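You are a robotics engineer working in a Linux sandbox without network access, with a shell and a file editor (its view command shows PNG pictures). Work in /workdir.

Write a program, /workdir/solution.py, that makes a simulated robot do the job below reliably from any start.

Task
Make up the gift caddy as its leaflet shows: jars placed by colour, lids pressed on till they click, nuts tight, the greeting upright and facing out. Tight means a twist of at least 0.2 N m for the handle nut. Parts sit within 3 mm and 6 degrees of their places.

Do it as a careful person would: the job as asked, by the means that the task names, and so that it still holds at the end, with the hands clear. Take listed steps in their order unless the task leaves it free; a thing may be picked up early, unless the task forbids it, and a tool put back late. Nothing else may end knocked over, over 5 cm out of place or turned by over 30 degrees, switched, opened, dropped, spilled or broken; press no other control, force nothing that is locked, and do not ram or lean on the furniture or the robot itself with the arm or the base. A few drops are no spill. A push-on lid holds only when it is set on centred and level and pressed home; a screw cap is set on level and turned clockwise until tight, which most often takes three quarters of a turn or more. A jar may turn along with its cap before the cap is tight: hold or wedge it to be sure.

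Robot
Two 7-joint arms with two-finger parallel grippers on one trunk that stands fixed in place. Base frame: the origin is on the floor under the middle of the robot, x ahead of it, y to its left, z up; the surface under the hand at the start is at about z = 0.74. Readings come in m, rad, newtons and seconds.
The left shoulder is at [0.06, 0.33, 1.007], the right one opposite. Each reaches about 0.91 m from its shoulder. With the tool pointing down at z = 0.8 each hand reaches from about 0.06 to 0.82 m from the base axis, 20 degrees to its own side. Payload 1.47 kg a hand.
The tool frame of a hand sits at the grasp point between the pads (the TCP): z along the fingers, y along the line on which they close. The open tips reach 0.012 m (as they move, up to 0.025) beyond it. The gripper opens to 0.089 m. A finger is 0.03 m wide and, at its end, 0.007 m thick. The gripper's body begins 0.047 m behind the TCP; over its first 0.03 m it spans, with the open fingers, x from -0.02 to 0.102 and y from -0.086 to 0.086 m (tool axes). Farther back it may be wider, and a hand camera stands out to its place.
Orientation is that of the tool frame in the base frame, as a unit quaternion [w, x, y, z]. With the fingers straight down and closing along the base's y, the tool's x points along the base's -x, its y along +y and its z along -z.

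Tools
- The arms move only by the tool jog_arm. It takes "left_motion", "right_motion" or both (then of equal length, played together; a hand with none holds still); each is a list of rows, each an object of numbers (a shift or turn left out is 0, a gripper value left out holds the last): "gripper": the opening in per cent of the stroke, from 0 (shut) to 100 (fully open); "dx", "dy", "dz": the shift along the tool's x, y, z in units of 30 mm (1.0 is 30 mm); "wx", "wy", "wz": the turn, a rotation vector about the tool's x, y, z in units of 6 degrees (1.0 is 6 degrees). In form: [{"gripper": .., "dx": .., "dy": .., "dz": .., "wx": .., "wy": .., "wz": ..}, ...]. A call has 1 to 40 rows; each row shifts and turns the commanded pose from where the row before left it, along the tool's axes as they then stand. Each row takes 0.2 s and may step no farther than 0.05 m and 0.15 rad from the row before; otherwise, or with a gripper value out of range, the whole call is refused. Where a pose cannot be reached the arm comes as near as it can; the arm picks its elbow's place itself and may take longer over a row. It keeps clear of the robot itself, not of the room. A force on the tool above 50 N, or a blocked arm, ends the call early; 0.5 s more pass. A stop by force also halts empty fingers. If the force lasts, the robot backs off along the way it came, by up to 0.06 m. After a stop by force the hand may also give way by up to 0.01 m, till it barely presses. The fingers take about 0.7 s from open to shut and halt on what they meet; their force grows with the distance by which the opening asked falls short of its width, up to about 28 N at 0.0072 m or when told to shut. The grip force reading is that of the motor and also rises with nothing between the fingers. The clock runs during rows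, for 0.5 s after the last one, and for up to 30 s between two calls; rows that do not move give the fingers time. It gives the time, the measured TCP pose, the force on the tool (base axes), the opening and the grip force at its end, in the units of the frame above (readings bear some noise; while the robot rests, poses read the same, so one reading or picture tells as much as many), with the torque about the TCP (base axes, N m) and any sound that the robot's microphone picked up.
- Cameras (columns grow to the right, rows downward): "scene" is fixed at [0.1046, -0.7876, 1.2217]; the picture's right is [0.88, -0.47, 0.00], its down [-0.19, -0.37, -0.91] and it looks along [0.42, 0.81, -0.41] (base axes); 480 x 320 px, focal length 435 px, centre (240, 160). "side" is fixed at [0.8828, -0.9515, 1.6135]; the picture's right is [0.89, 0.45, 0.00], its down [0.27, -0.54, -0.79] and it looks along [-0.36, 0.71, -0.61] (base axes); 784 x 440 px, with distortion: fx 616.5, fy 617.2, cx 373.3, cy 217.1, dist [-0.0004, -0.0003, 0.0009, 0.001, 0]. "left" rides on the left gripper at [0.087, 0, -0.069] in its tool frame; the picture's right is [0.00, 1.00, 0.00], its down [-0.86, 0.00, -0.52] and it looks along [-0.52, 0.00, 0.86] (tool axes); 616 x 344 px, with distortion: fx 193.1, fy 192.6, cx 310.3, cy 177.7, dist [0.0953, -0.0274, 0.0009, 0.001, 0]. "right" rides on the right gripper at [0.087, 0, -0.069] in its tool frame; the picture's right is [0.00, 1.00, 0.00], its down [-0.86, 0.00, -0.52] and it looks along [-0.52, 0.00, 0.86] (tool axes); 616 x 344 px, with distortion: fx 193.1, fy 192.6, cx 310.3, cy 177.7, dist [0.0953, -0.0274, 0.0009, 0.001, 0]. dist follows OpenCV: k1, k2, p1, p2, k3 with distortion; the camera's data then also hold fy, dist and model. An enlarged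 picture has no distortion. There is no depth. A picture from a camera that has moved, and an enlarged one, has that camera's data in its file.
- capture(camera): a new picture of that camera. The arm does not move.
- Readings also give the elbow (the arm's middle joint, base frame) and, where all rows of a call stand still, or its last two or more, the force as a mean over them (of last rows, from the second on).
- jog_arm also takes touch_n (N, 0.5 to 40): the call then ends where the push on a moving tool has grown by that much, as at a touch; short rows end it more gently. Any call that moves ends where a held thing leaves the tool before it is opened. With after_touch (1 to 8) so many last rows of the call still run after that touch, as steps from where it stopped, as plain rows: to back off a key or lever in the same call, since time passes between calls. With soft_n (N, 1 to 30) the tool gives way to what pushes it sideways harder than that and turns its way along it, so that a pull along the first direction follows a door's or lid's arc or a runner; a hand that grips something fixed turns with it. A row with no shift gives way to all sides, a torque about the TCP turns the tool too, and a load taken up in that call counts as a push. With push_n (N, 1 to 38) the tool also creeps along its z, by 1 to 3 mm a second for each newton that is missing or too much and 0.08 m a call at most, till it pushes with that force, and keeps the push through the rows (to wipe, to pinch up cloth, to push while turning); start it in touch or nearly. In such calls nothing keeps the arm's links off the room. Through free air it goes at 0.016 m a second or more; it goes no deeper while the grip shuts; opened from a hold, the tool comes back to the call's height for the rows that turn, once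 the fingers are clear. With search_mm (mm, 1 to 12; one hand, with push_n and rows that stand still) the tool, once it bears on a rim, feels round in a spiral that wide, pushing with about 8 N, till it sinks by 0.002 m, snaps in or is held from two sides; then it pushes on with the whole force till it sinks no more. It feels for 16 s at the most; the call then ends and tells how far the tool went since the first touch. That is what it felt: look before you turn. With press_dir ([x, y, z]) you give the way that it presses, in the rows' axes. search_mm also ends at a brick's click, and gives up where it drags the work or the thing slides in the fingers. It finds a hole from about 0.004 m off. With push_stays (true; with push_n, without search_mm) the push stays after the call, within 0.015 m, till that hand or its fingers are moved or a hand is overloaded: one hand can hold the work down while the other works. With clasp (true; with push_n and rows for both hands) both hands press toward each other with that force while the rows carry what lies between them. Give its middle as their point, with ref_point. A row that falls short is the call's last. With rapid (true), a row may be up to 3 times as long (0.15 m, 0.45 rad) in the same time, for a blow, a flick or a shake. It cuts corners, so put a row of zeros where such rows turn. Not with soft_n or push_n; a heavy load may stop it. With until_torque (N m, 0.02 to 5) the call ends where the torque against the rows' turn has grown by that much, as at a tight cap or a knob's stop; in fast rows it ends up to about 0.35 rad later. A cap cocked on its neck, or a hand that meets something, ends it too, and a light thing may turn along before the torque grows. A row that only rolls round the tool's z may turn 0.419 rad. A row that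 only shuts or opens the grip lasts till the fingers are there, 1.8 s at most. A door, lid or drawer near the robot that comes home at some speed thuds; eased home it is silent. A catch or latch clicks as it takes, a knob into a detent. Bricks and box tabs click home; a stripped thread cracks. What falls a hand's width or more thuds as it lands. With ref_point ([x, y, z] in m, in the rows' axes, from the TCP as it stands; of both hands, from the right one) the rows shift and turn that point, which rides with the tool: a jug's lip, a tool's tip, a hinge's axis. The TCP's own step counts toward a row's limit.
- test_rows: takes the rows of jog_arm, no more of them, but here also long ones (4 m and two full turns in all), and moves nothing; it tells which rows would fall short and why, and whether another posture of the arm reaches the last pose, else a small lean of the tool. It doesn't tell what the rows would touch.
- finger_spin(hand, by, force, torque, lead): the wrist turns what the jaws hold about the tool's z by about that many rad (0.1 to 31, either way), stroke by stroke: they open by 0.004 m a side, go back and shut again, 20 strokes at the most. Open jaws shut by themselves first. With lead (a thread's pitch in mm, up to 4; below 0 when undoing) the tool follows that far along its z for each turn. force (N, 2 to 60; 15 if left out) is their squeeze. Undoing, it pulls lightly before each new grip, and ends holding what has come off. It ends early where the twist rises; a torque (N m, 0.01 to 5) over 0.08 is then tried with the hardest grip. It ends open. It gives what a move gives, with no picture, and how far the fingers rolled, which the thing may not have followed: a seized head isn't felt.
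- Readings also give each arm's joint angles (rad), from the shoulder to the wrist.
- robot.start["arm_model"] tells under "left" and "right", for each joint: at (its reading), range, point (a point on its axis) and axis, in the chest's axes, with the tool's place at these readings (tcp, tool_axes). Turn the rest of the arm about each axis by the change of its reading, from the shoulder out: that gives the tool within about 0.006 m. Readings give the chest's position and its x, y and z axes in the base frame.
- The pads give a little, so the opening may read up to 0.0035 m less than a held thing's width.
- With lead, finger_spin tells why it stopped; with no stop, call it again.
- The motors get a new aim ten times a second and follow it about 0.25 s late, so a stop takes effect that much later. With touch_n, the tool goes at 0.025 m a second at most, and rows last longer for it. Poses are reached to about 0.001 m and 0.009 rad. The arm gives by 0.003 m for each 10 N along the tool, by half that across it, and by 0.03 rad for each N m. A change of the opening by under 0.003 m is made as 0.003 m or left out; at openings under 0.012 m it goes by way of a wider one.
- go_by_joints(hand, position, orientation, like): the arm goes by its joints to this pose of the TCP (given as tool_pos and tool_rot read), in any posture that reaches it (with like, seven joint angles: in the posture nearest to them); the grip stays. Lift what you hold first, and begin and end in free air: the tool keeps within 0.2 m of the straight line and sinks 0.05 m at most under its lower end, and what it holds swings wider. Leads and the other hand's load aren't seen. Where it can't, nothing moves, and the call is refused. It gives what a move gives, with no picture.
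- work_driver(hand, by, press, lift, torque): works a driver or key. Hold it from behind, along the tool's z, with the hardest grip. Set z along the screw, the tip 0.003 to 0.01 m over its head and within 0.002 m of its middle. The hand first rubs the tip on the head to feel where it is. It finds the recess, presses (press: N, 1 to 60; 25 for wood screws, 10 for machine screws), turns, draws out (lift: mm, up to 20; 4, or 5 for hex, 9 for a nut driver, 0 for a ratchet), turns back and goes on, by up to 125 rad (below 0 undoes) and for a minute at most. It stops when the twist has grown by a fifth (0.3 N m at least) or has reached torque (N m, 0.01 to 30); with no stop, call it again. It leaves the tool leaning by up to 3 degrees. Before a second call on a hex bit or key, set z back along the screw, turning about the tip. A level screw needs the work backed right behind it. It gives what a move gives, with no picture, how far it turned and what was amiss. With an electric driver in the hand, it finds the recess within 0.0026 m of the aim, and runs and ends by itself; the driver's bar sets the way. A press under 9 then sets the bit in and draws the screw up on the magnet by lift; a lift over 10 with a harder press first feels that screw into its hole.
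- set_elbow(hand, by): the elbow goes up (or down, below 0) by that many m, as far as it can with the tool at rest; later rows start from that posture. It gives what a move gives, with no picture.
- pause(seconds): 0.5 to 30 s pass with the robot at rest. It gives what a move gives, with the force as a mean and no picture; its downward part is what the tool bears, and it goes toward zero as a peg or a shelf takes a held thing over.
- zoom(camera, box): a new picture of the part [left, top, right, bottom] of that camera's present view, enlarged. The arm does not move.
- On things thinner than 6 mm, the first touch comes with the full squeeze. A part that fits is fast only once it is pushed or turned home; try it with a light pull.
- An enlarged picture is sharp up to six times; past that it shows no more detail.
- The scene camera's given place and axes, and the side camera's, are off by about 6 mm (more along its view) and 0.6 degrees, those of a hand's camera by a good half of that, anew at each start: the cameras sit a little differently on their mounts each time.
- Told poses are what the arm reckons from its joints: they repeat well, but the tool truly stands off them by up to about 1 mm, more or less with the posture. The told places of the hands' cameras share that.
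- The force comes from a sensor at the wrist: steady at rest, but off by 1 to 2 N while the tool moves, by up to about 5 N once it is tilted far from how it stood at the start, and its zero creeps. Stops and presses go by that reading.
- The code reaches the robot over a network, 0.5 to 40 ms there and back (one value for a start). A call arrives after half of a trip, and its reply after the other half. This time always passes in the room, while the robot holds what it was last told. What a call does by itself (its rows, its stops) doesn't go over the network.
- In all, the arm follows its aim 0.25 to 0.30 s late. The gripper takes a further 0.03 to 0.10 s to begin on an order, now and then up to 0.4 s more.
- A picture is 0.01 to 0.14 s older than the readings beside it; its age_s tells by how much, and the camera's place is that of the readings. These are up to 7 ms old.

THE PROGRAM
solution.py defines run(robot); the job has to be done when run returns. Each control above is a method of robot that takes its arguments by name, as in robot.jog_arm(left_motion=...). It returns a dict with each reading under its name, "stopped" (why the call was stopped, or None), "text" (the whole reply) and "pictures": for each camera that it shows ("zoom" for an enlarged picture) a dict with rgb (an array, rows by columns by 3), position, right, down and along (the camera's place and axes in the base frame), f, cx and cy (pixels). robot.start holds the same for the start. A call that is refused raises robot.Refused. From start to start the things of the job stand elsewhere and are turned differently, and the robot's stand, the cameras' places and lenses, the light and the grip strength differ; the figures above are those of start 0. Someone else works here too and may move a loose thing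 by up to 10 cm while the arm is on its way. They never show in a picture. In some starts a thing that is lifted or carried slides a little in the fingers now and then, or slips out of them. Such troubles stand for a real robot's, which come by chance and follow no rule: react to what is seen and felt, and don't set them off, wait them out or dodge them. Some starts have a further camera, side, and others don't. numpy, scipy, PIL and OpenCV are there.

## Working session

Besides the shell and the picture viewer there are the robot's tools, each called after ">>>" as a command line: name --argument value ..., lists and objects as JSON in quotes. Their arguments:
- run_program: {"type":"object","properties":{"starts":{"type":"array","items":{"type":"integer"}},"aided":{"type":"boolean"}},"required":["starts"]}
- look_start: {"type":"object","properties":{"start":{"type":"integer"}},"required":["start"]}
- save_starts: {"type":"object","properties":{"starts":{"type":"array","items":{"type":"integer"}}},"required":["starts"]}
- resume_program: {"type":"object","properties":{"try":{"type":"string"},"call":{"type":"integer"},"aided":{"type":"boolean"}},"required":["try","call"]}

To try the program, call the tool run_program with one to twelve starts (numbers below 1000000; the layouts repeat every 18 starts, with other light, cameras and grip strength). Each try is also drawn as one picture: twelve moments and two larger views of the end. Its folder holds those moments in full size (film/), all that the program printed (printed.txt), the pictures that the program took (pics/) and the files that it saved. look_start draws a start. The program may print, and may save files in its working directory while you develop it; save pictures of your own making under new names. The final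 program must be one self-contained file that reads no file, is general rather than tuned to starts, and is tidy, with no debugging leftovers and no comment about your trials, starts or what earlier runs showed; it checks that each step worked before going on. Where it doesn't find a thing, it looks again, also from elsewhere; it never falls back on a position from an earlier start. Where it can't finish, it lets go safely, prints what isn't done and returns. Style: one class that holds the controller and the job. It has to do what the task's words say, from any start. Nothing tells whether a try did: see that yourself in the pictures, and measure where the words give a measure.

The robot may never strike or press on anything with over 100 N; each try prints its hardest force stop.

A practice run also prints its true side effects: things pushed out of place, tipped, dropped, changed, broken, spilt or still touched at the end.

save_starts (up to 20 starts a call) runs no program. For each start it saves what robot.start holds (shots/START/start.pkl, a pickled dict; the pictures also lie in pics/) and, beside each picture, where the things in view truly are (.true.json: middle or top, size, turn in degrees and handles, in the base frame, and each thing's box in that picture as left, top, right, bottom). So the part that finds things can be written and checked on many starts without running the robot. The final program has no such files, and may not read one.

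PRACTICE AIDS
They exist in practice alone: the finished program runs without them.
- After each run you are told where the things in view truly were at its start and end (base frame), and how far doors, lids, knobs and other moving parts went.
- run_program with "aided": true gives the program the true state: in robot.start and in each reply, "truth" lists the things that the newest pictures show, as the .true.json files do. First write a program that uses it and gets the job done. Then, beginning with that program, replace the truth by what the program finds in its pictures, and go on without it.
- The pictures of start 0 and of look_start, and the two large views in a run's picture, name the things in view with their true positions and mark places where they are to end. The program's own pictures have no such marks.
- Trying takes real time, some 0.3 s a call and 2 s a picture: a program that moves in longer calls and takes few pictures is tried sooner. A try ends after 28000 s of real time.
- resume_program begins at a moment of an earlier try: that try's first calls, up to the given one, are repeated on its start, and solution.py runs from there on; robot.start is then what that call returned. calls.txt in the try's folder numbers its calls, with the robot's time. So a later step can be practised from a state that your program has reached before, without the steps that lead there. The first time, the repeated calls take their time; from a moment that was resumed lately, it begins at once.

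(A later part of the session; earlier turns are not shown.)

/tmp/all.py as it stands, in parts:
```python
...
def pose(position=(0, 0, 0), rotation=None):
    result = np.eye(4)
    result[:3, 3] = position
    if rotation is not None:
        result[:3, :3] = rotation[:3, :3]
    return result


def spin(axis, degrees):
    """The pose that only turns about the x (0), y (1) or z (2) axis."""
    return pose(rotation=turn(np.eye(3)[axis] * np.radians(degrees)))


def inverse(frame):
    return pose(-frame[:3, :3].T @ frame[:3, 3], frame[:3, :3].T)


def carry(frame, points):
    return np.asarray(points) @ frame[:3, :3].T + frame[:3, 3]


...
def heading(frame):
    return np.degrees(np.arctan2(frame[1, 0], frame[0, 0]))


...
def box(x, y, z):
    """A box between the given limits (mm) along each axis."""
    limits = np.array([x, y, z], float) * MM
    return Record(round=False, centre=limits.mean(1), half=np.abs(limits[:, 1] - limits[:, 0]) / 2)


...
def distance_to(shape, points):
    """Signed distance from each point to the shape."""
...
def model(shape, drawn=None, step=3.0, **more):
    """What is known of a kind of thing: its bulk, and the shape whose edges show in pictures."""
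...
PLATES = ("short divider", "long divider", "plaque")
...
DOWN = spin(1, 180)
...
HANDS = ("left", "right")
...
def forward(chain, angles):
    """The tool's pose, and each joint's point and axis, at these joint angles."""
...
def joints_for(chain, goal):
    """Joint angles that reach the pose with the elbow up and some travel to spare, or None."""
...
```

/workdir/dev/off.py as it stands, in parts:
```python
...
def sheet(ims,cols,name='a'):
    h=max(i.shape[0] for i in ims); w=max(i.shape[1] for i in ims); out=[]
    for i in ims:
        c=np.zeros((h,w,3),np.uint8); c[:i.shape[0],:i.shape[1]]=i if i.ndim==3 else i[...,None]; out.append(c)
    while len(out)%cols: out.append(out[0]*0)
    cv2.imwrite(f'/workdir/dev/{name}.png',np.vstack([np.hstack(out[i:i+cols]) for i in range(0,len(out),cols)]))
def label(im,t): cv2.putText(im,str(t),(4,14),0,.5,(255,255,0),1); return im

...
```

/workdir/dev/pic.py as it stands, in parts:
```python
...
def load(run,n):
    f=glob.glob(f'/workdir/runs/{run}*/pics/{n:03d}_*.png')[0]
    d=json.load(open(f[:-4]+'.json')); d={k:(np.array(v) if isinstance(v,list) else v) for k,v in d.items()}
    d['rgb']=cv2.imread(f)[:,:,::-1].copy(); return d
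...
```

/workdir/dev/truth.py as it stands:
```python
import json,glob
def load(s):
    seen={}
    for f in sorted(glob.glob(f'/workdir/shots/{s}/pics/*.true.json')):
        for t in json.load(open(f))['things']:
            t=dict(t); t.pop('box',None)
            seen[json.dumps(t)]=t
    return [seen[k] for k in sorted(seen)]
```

View /workdir/dev/a.png

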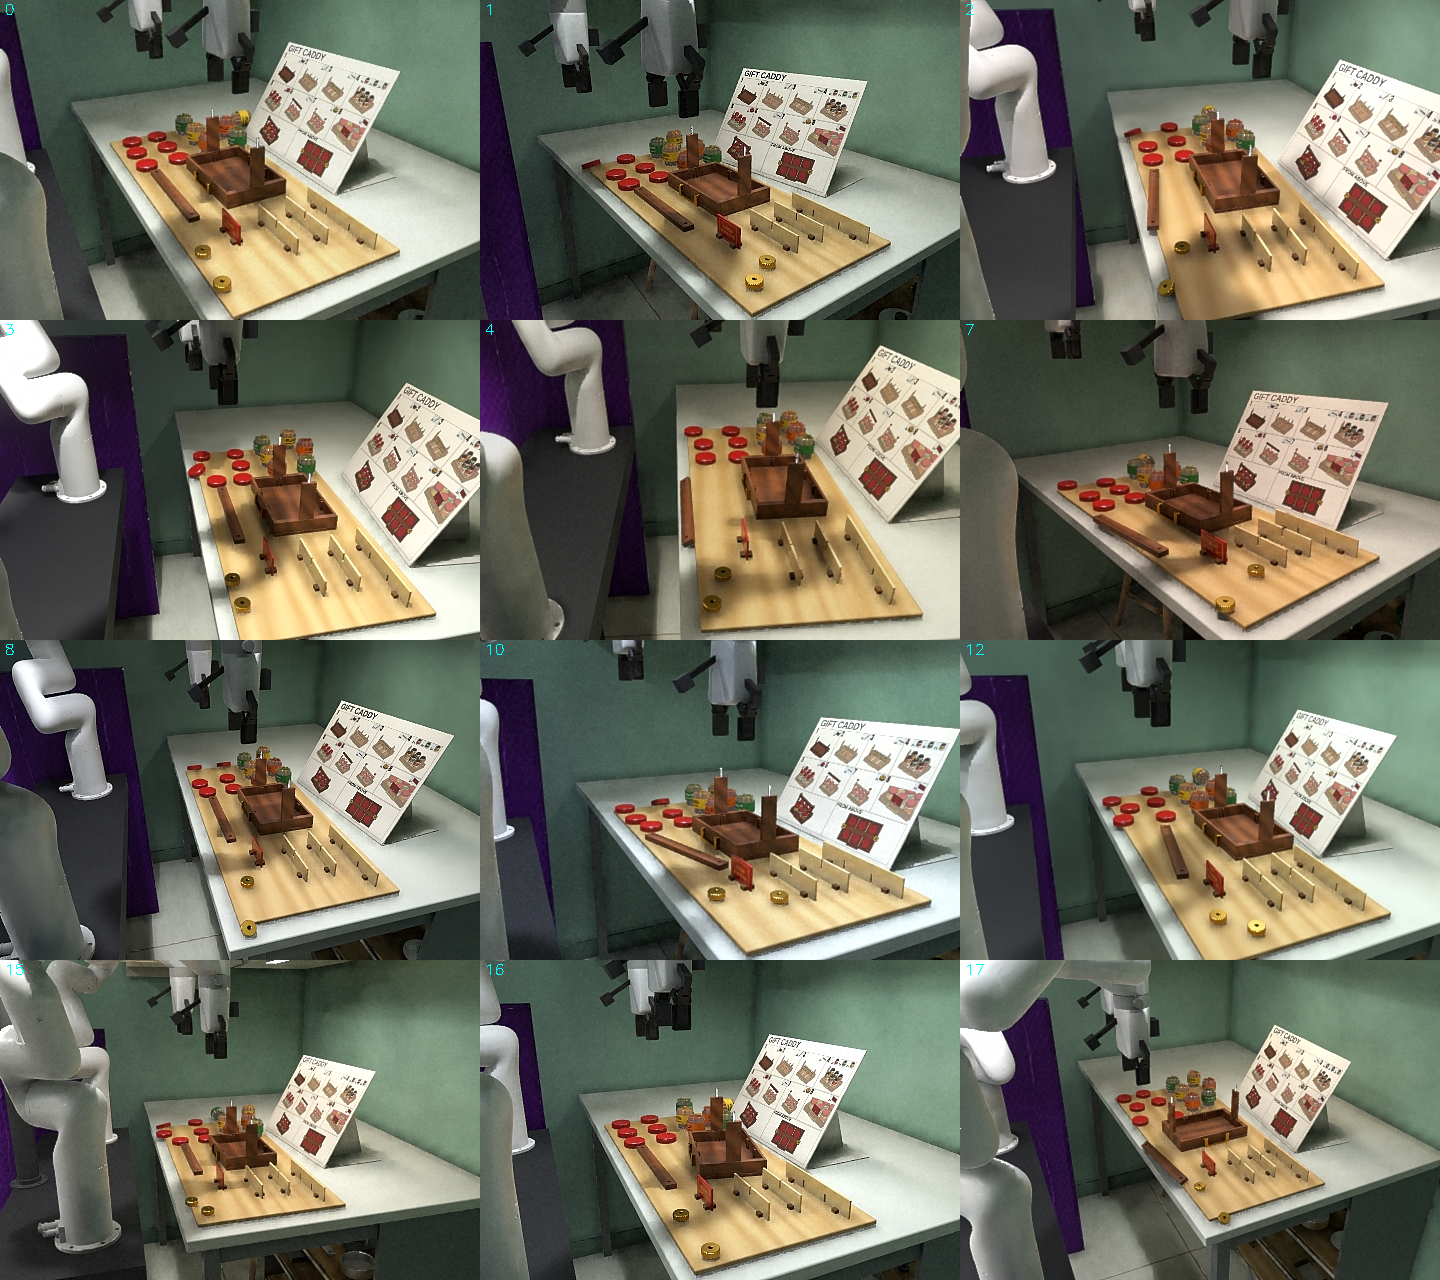

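```bash
cd /workdir/dev && cat > t.py <<'E'
import pickle,cv2,numpy as np
np.set_printoptions(suppress=True,precision=3)
def cam(s,c): return pickle.load(open(f'/workdir/shots/{s}/start.pkl','rb'))['pictures'][c]
def ray(s,c,u,v):
    p=cam(s,c); d=np.array(p['along'])+(u-p['cx'])/p['f']*np.array(p['right'])+(v-p['cy'])/p['f']*np.array(p['down']); return np.array(p['position']),d/np.linalg.norm(d)
M=pickle.load(open('mounts.pkl','rb'))
P={0:(30,8),1:(14,43),3:(127,17),8:(124,29),10:(55,39),12:(68,35),16:(48,41),17:(95,44)}
for s,(u,v) in P.items():
    o,d=ray(s,'scene',u,v); print(s,M[s]['board'][:2,3],[(o+d*(y-o[1])/d[1]).round(3) for y in (.55,.6,.65)])
B={3:(160,614-320),8:(158,912-640),2:(1092-960,306),4:(642-480,602-320),12:(1069-960,930-640),17:(1079-960,1152-960)}
for s,(u,v) in B.items():
    o,d=ray(s,'scene',u,v); print('foot',s,(o+d*(0-o[2])/d[2]).round(3))
E
python3 t.py
```

```text
0 [0.495 0.02 ] [array([0.18 , 0.55 , 1.111]), array([0.183, 0.6  , 1.107]), array([0.186, 0.65 , 1.103])]
1 [0.645 0.169] [array([0.305, 0.55 , 1.092]), array([0.311, 0.6  , 1.089]), array([0.317, 0.65 , 1.086])]
3 [0.545 0.12 ] [array([0.22 , 0.55 , 1.102]), array([0.218, 0.6  , 1.095]), array([0.215, 0.65 , 1.089])]
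8 [0.544 0.02 ] [array([0.201, 0.55 , 1.074]), array([0.199, 0.6  , 1.068]), array([0.197, 0.65 , 1.062])]
10 [0.544 0.021] [array([0.212, 0.55 , 1.114]), array([0.215, 0.6  , 1.116]), array([0.218, 0.65 , 1.117])]
12 [0.545 0.021] [array([0.218, 0.55 , 1.098]), array([0.22 , 0.6  , 1.096]), array([0.221, 0.65 , 1.093])]
16 [0.486 0.023] [array([0.149, 0.55 , 1.094]), array([0.149, 0.6  , 1.092]), array([0.15 , 0.65 , 1.091])]
17 [0.645 0.12 ] [array([0.32 , 0.55 , 1.104]), array([0.328, 0.6  , 1.094]), array([0.335, 0.65 , 1.084])]
foot 3 [0.216 0.6   0.   ]
foot 8 [0.199 0.479 0.   ]
foot 2 [0.131 0.589 0.   ]
foot 4 [0.114 0.461 0.   ]
foot 12 [0.253 0.85  0.   ]
foot 17 [0.473 1.504 0.   ]
```

```bash
cd /workdir/dev && cat > t2.py <<'E'
import pickle,cv2,numpy as np
from off import sheet,label
def cam(s,c): return pickle.load(open(f'/workdir/shots/{s}/start.pkl','rb'))['pictures'][c]
sheet([label(cam(s,c)['rgb'][...,::-1].copy(),s) for s,c in ((5,'side'),(10,'side'),(15,'side'),(7,'side'),(14,'side'),(9,'scene'))],2)
E
python3 t2.py
```

```text
(no output)
```

View /workdir/dev/a.png

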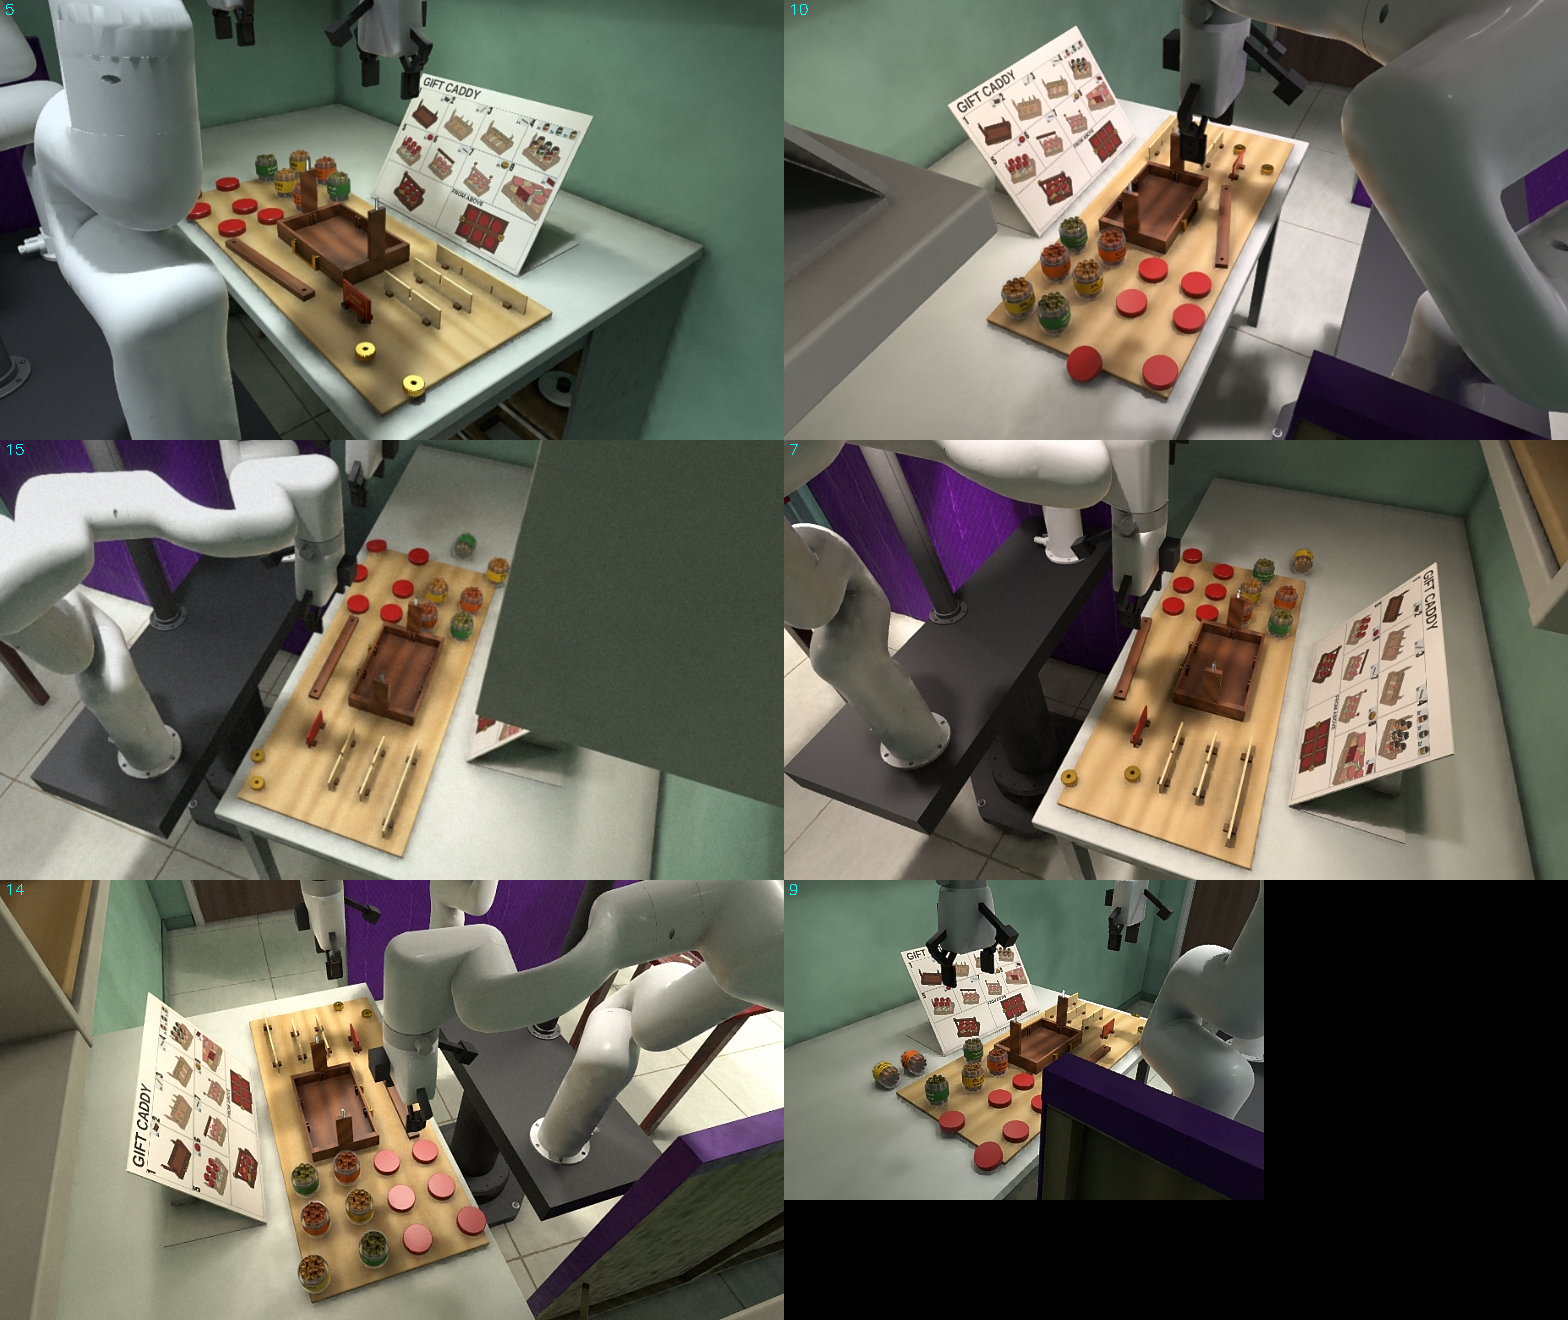

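```bash
cd /workdir/dev && cat > t.py <<'E'
import pickle,cv2,numpy as np
np.set_printoptions(suppress=True,precision=3)
M=pickle.load(open('mounts.pkl','rb'))
def cam(s,c): return pickle.load(open(f'/workdir/shots/{s}/start.pkl','rb'))['pictures'][c]
def ray(s,c,u,v):
    p=cam(s,c); d=np.array(p['along'])+(u-p['cx'])/p['f']*np.array(p['right'])+(v-p['cy'])/p['f']*np.array(p['down']); return np.array(p['position'])-np.r_[M[s]['board'][:2,3],0],d/np.linalg.norm(d)
def tri(R):
    R=[ray(*r) for r in R]
    A=sum(np.eye(3)-np.outer(d,d) for o,d in R); b=sum((np.eye(3)-np.outer(d,d))@o for o,d in R); x=np.linalg.solve(A,b); return x,np.array([np.linalg.norm(np.cross(x-o,d)) for o,d in R])
if __name__=='__main__':
  print('partition',tri([(1,'side',709,309),(2,'side',485,366),(3,'side',726,232),(10,'side',528,352),(14,'side',677,258),(9,'scene',294,175),(3,'scene',127,17),(8,'scene',124,29)]))
  print('shelf',tri([(10,'side',201,188),(2,'side',208,360)]))
  print('cabinet R',tri([(15,'side',478,272),(0,'side',492,93),(7,'side',759,192)]))
  print('cabinet',tri([(14,'side',90,165),(1,'side',124,205)]))
  for r in ((3,'side',1113-784,554-440),(1,'side',1168-784,110)):
    o,d=ray(*r); print('right foot',o+d*(0-o[2])/d[2])
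  for r in ((7,'side',1213-784,478-440),(7,'side',1467-784,517-440),(5,'side',703,248),(5,'side',340,103),(15,'side',215,812-440)):
    o,d=ray(*r); print('table',o+d*(.74-o[2])/d[2])
  print({s:M[s]['board'][:2,3].round(3).tolist() for s in M})
E
python3 t.py
```

```text
partition (array([-0.338,  0.464,  1.091]), array([0.021, 0.006, 0.012, 0.006, 0.035, 0.001, 0.013, 0.01 ]))
shelf (array([-0.23 ,  0.658,  1.355]), array([0., 0.]))
cabinet R (array([ 0.241, -0.423,  1.338]), array([0.002, 0.003, 0.005]))
cabinet (array([0.168, 0.525, 1.486]), array([0.002, 0.002]))
right foot [-0.354 -1.349  0.   ]
right foot [-0.376 -1.296  0.   ]
table [-0.198  0.845  0.74 ]
table [0.599 0.852 0.74 ]
table [ 0.582 -0.415  0.74 ]
table [0.601 0.884 0.74 ]
table [-0.197 -0.425  0.74 ]
{0: [0.495, 0.02], 1: [0.645, 0.169], 2: [0.495, 0.12], 3: [0.545, 0.12], 4: [0.496, 0.02], 5: [0.445, 0.019], 6: [0.545, 0.071], 7: [0.544, 0.02], 8: [0.544, 0.02], 9: [0.494, 0.069], 10: [0.544, 0.021], 11: [0.545, 0.02], 12: [0.545, 0.021], 13: [0.594, 0.02], 14: [0.484, 0.113], 15: [0.445, 0.021], 16: [0.486, 0.023], 17: [0.645, 0.12]}
```

```bash
cd /workdir/dev
python3 - <<'E'
from off import *
W=pickle.load(open('world.pkl','rb')); M=pickle.load(open('mounts.pkl','rb'))
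for s in range(18,30):
    f=sorted(glob.glob(f'/workdir/runs/019_start{s}/ck_*'),key=lambda f:int(f.split('_')[-1][:-4]))
    if not f: continue
    ck=pickle.load(open(f[0],'rb')); out=f'{s}: caddy {(ck["caddy"].frame-M[s-18]["leftcaddy"])[:2,3].round(3)}'
    for t in ck['things']:
        if t.frame is None: out+=f' missing {t.name}'; continue
        if t.kind in PLATES: continue
        d=min(np.linalg.norm(carry(t.frame,t.model.middle)-carry(fr,t.model.middle)) for k,fr in W[s-18] if k==t.kind)
        if d>.004: out+=f' {t.name} {d*1e3:.0f}'
    print(out)
E
```

```text
18: caddy [0. 0.]
20: caddy [ 0.001 -0.001] lid 14 4 nut 17 5
21: caddy [-0.     0.001]
22: caddy [-0. -0.]
23: caddy [0.    0.001]
24: caddy [-0.001 -0.001]
25: caddy [0.    0.001]
26: caddy [0.001 0.   ]
27: caddy [0.001 0.001]
28: caddy [0.001 0.   ]
29: caddy [ 0. -0.] nut 16 6
```

```bash
cd /workdir/dev && cat > t.py <<'E'
from off import *
ROOM=[box((-1200,-335),(464,510),(-752,348))]
def spheres(ch,a):
    t,p,ax=forward(ch,a); rear=p[4]+0.3425*ax[4]
    return dict(up=np.linspace(p[0],p[2],6),el=p[3][None],fore=np.linspace(rear,p[4],8),fore2=np.linspace(rear,p[4],8)[:3])
for d in sorted(glob.glob('/workdir/runs/019_*')):
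    f=glob.glob(d+'/ck_*')
    if not f: continue
    ck=pickle.load(open(f[0],'rb')); ch=ck['chains']['left']; b=ck['board'].frame; best={}; j3=[]
    for n,name,kw,out in pickle.load(open(d+'/log.pkl','rb')):
        if name=='zoom': continue
        a=np.array(out['left_joint angles']); g={k:distance_to(ROOM,carry(inverse(b),v)).min() for k,v in spheres(ch,a).items()}
        j3.append(a[2])
        if 'blocked' in (out['stopped'] or ''): print('  BLOCK',{k:round(v*1e3) for k,v in g.items()})
        else:
            for k in g: best[k]=min(best.get(k,9),g[k])
    print(d[-2:],{k:round(v*1e3) for k,v in best.items()},'j3',np.percentile(j3,[0,5,50,95,100]).round(2),'head',round(heading(b),1))
E
python3 t.py
```

```text
18 {'up': 119, 'el': 195, 'fore': 187, 'fore2': 227} j3 [-0.52 -0.17  0.08  0.28  0.65] head 0.1
20 {'up': 200, 'el': 253, 'fore': 196, 'fore2': 290} j3 [-0.52 -0.27  0.03  0.22  0.52] head 0.2
21 {'up': 234, 'el': 274, 'fore': 197, 'fore2': 299} j3 [-0.46 -0.26  0.    0.06  0.36] head 0.2
22 {'up': 119, 'el': 199, 'fore': 187, 'fore2': 243} j3 [-0.57 -0.05  0.09  0.26  0.58] head 0.1
  BLOCK {'up': 50, 'el': 96, 'fore': 114, 'fore2': 135}
  BLOCK {'up': 50, 'el': 96, 'fore': 114, 'fore2': 135}
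  BLOCK {'up': 50, 'el': 96, 'fore': 114, 'fore2': 134}
23 {'up': 49, 'el': 96, 'fore': 114, 'fore2': 135} j3 [-0.83 -0.52  0.01  0.28  0.52] head 0.1
  BLOCK {'up': 111, 'el': 104, 'fore': 157, 'fore2': 157}
  BLOCK {'up': 111, 'el': 102, 'fore': 156, 'fore2': 156}
24 {'up': 110, 'el': 102, 'fore': 155, 'fore2': 155} j3 [-0.58 -0.24 -0.    0.25  0.33] head 0.3
25 {'up': 45, 'el': 88, 'fore': 121, 'fore2': 121} j3 [-0.64 -0.25  0.    0.28  0.53] head -0.0
26 {'up': 118, 'el': 205, 'fore': 167, 'fore2': 245} j3 [-0.52 -0.32 -0.01  0.14  0.52] head -0.1
27 {'up': 163, 'el': 232, 'fore': 182, 'fore2': 265} j3 [-0.54 -0.24  0.    0.27  0.36] head 0.1
28 {'up': 144, 'el': 188, 'fore': 151, 'fore2': 188} j3 [-0.44 -0.1   0.    0.25  0.41] head -0.0
  BLOCK {'up': 55, 'el': 91, 'fore': 130, 'fore2': 130}
  BLOCK {'up': 56, 'el': 91, 'fore': 131, 'fore2': 131}
29 {'up': 50, 'el': 91, 'fore': 120, 'fore2': 120} j3 [-0.64 -0.25  0.    0.32  0.4 ] head 0.1
```

```bash
cd /workdir/dev && cat > t.py <<'E'
from off import *
rows=[]; gb=[]
for d in sorted(glob.glob('/workdir/runs/019_*')):
    L=[l for l in pickle.load(open(d+'/log.pkl','rb')) if l[1]!='zoom']
    for (n0,_,_,a),(n,name,kw,b) in zip(L,L[1:]):
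        for h in HANDS:
            p,q=np.array(a[h+'_joint angles']),np.array(b[h+'_joint angles'])
            if name=='jog_arm' and abs(q[2]-p[2])>.02: rows.append(np.r_[q-p,(p[1]+q[1])/2,p[2]])
            if name=='go_by_joints' and kw['hand']==h: gb.append((abs(q-p).max(),b['clock']-a['clock'],q[2]))
R=np.array(rows); big=R[np.abs(R[:,6])>1]
for lo,hi in ((-1.2,-.5),(-.5,-.2),(-.2,.1),(.1,.4),(.4,1.2)):
    B=big[(big[:,7]>lo)&(big[:,7]<hi)]; print(lo,hi,len(B),np.percentile(B[:,2]/B[:,6],[5,50,95]).round(2) if len(B) else '')
S=R[np.abs(R[:,6])<.3]; print('no roll',np.percentile(np.abs(S[:,2]),[50,90,100]))
print(np.percentile(np.array(gb),[5,50,95],axis=0))
print(R[np.argsort(-np.abs(R[:,2]))[:8]].round(2))
E
python3 t.py
```

```text
-1.2 -0.5 11 [0.21 0.24 0.41]
-0.5 -0.2 71 [-0.07  0.02  0.23]
-0.2 0.1 114 [-0.24 -0.06  0.11]
0.1 0.4 133 [-0.25 -0.08  0.05]
0.4 1.2 92 [-0.31 -0.17 -0.06]
no roll [0.1835 0.2922 0.463 ]
[[ 0.     0.8   -0.051]
 [ 0.359  1.2    0.005]
 [ 0.686  1.5    0.054]]
[[-0.16  0.42  0.88 -0.15  0.18 -0.61  2.15 -0.79 -0.8 ]
 [-0.15  0.42  0.88 -0.15  0.18 -0.61  2.15 -0.79 -0.8 ]
 [ 0.97 -0.19 -0.85 -0.09 -0.55  0.18 -3.2  -0.9   0.03]
 [ 0.96 -0.19 -0.85 -0.09 -0.54  0.18 -3.2  -0.9   0.02]
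 [ 0.95 -0.19 -0.85 -0.09 -0.54  0.19 -3.21 -0.9   0.02]
 [-0.64 -0.1   0.78  0.27 -0.22 -0.42  3.43 -0.42 -0.88]
 [-0.63 -0.17  0.78  0.28 -0.28 -0.38  3.45 -0.38 -0.89]
 [-0.97  0.06  0.67  0.06  0.72 -0.12 -2.82  0.56 -0.02]]
```

```bash
cd /workdir/dev && cat > t.py <<'E'
from off import *
ck=pickle.load(open(glob.glob('/workdir/runs/019_start28/ck_4?.pkl')[0],'rb')); print(glob.glob('/workdir/runs/019_start28/ck_4?.pkl'))
for half in (45,70,90):
  for p in ((.4,0,.9),(.5,0,.9),(.6,0,.9),(.5,-.15,.9),(.5,.1,.97)):
    out=f'{half} {p}'
    for h,s in (('left',-1),('right',1)):
        for roll in (0,90,180,270):
            T=pose(p)@spin(0,s*half)@spin(2,180+roll)@DOWN
            a=joints_for(ck['chains'][h],T); out+=f' {h[0]}{roll}:'+('-' if a is None else f'{a[4]:.1f},{a[5]:.1f},{a[6]:.1f}')
    print(out)
E
python3 t.py
```

```text
['/workdir/runs/019_start28/ck_46.pkl']
45 (0.4, 0, 0.9) l0:1.3,0.7,-0.5 l90:1.3,0.7,1.1 l180:1.3,0.7,2.7 l270:1.3,0.7,-2.0 r0:1.3,0.7,-0.5 r90:1.3,0.7,-2.0 r180:1.3,0.7,2.7 r270:1.3,0.7,1.1
45 (0.5, 0, 0.9) l0:1.1,0.8,-0.4 l90:1.1,0.8,1.2 l180:1.1,0.8,2.7 l270:1.1,0.8,-2.0 r0:1.1,0.8,-0.4 r90:1.1,0.8,-2.0 r180:1.1,0.8,2.7 r270:1.1,0.8,1.2
45 (0.6, 0, 0.9) l0:1.0,0.9,-0.3 l90:1.0,0.9,1.2 l180:- l270:1.0,0.9,-1.9 r0:1.0,0.9,-0.3 r90:1.0,0.9,-1.9 r180:- r270:1.0,0.9,1.2
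45 (0.5, -0.15, 0.9) l0:1.2,0.6,-0.2 l90:1.2,0.6,1.4 l180:- l270:1.2,0.6,-1.8 r0:1.0,1.0,-0.6 r90:1.0,1.0,-2.1 r180:1.0,1.0,2.6 r270:1.0,1.0,1.0
45 (0.5, 0.1, 0.97) l0:1.0,1.0,-0.4 l90:1.0,1.0,1.2 l180:1.0,1.0,2.8 l270:1.0,1.0,-1.9 r0:1.0,0.7,-0.1 r90:1.0,0.7,-1.7 r180:- r270:1.0,0.7,1.5
70 (0.4, 0, 0.9) l0:1.7,1.1,-1.0 l90:1.7,1.1,0.6 l180:1.7,1.1,2.2 l270:1.7,1.1,-2.6 r0:1.7,1.1,-1.0 r90:1.7,1.1,-2.6 r180:1.7,1.1,2.2 r270:1.7,1.1,0.6
70 (0.5, 0, 0.9) l0:1.6,1.1,-0.9 l90:1.6,1.1,0.7 l180:1.6,1.1,2.3 l270:1.6,1.1,-2.5 r0:1.6,1.1,-0.9 r90:1.6,1.1,-2.5 r180:1.6,1.1,2.3 r270:1.6,1.1,0.7
70 (0.6, 0, 0.9) l0:1.5,1.2,-0.7 l90:1.5,1.2,0.8 l180:1.5,1.2,2.4 l270:1.5,1.2,-2.3 r0:1.5,1.2,-0.7 r90:1.5,1.2,-2.3 r180:1.5,1.2,2.4 r270:1.5,1.2,0.8
70 (0.5, -0.15, 0.9) l0:1.8,0.9,-0.8 l90:1.8,0.9,0.8 l180:1.8,0.9,2.3 l270:1.8,0.9,-2.4 r0:1.3,1.3,-0.9 r90:1.3,1.3,-2.5 r180:1.3,1.3,2.2 r270:1.3,1.3,0.6
70 (0.5, 0.1, 0.97) l0:1.3,1.3,-0.7 l90:1.3,1.3,0.8 l180:1.3,1.3,2.4 l270:1.3,1.3,-2.3 r0:1.6,1.0,-0.7 r90:1.6,1.0,-2.2 r180:1.6,1.0,2.5 r270:1.6,1.0,0.9
90 (0.4, 0, 0.9) l0:1.8,1.5,-1.2 l90:1.8,1.5,0.3 l180:1.8,1.5,1.9 l270:- r0:1.8,1.5,-1.2 r90:- r180:1.8,1.5,1.9 r270:1.8,1.5,0.3
90 (0.5, 0, 0.9) l0:1.8,1.5,-1.1 l90:1.8,1.5,0.5 l180:1.8,1.5,2.0 l270:1.8,1.5,-2.7 r0:1.8,1.5,-1.1 r90:1.8,1.5,-2.7 r180:1.8,1.5,2.0 r270:1.8,1.5,0.5
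90 (0.6, 0, 0.9) l0:1.7,1.5,-0.9 l90:1.7,1.5,0.6 l180:1.7,1.5,2.2 l270:1.7,1.5,-2.5 r0:1.7,1.5,-0.9 r90:1.7,1.5,-2.5 r180:1.7,1.5,2.2 r270:1.7,1.5,0.6
90 (0.5, -0.15, 0.9) l0:2.0,1.3,-1.1 l90:2.0,1.3,0.5 l180:2.0,1.3,2.1 l270:2.0,1.3,-2.6 r0:1.4,1.6,-1.1 r90:1.4,1.6,-2.7 r180:1.4,1.6,2.0 r270:1.4,1.6,0.5
90 (0.5, 0.1, 0.97) l0:1.5,1.6,-1.0 l90:1.5,1.6,0.6 l180:1.5,1.6,2.2 l270:1.5,1.6,-2.5 r0:1.9,1.3,-1.0 r90:1.9,1.3,-2.5 r180:1.9,1.3,2.2 r270:1.9,1.3,0.6
```

```bash
cd /workdir && ls && ls src dev runs && wc -l src/*
```

```text
dev
pics
runs
shots
solution.py
src
start0
dev:
a.png
b.png
base.py
build.sh
c.png
cad.py
cad2.py
calib.py
cams006.pkl
ck.pkl
colours.py
dims.py
kin.py
leaf.pkl
log.sh
m_left.png
m_scene.png
m_side.png
mont.py
mounts.pkl
off.py
parts.py
pic.py
plan.py
t.py
t2.py
t_survey.py
tail.py
truth.py
v.py
world.pkl

runs:
002_start0
003_start0
004_start0
005_start0
006_start0
007_start0
008_start0
009_start17
010_start0
010_start1
010_start2
010_start3
010_start4
010_start5
010_start6
010_start7
010_start8
010_start9
011_start10
011_start11
011_start12
011_start13
011_start14
011_start15
011_start16
012_start4
013_start4
014_start14
014_start3
014_start5
015_start0
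015_start14
015_start3
015_start5
016_start3
017_start3
018_start3
019_start18
019_start19
019_start20
019_start21
019_start22
019_start23
019_start24
019_start25
019_start26
019_start27
019_start28
019_start29

src:
p1_geom.py
p2_parts.py
p3_fit.py
p4_find.py
p5_control.py
p6_look.py
p7_plan.py
p8_steps.py
p9_run.py
  182 src/p1_geom.py
  287 src/p2_parts.py
  150 src/p3_fit.py
  220 src/p4_find.py
  173 src/p5_control.py
  209 src/p6_look.py
  111 src/p7_plan.py
  188 src/p8_steps.py
    4 src/p9_run.py
 1524 total
```

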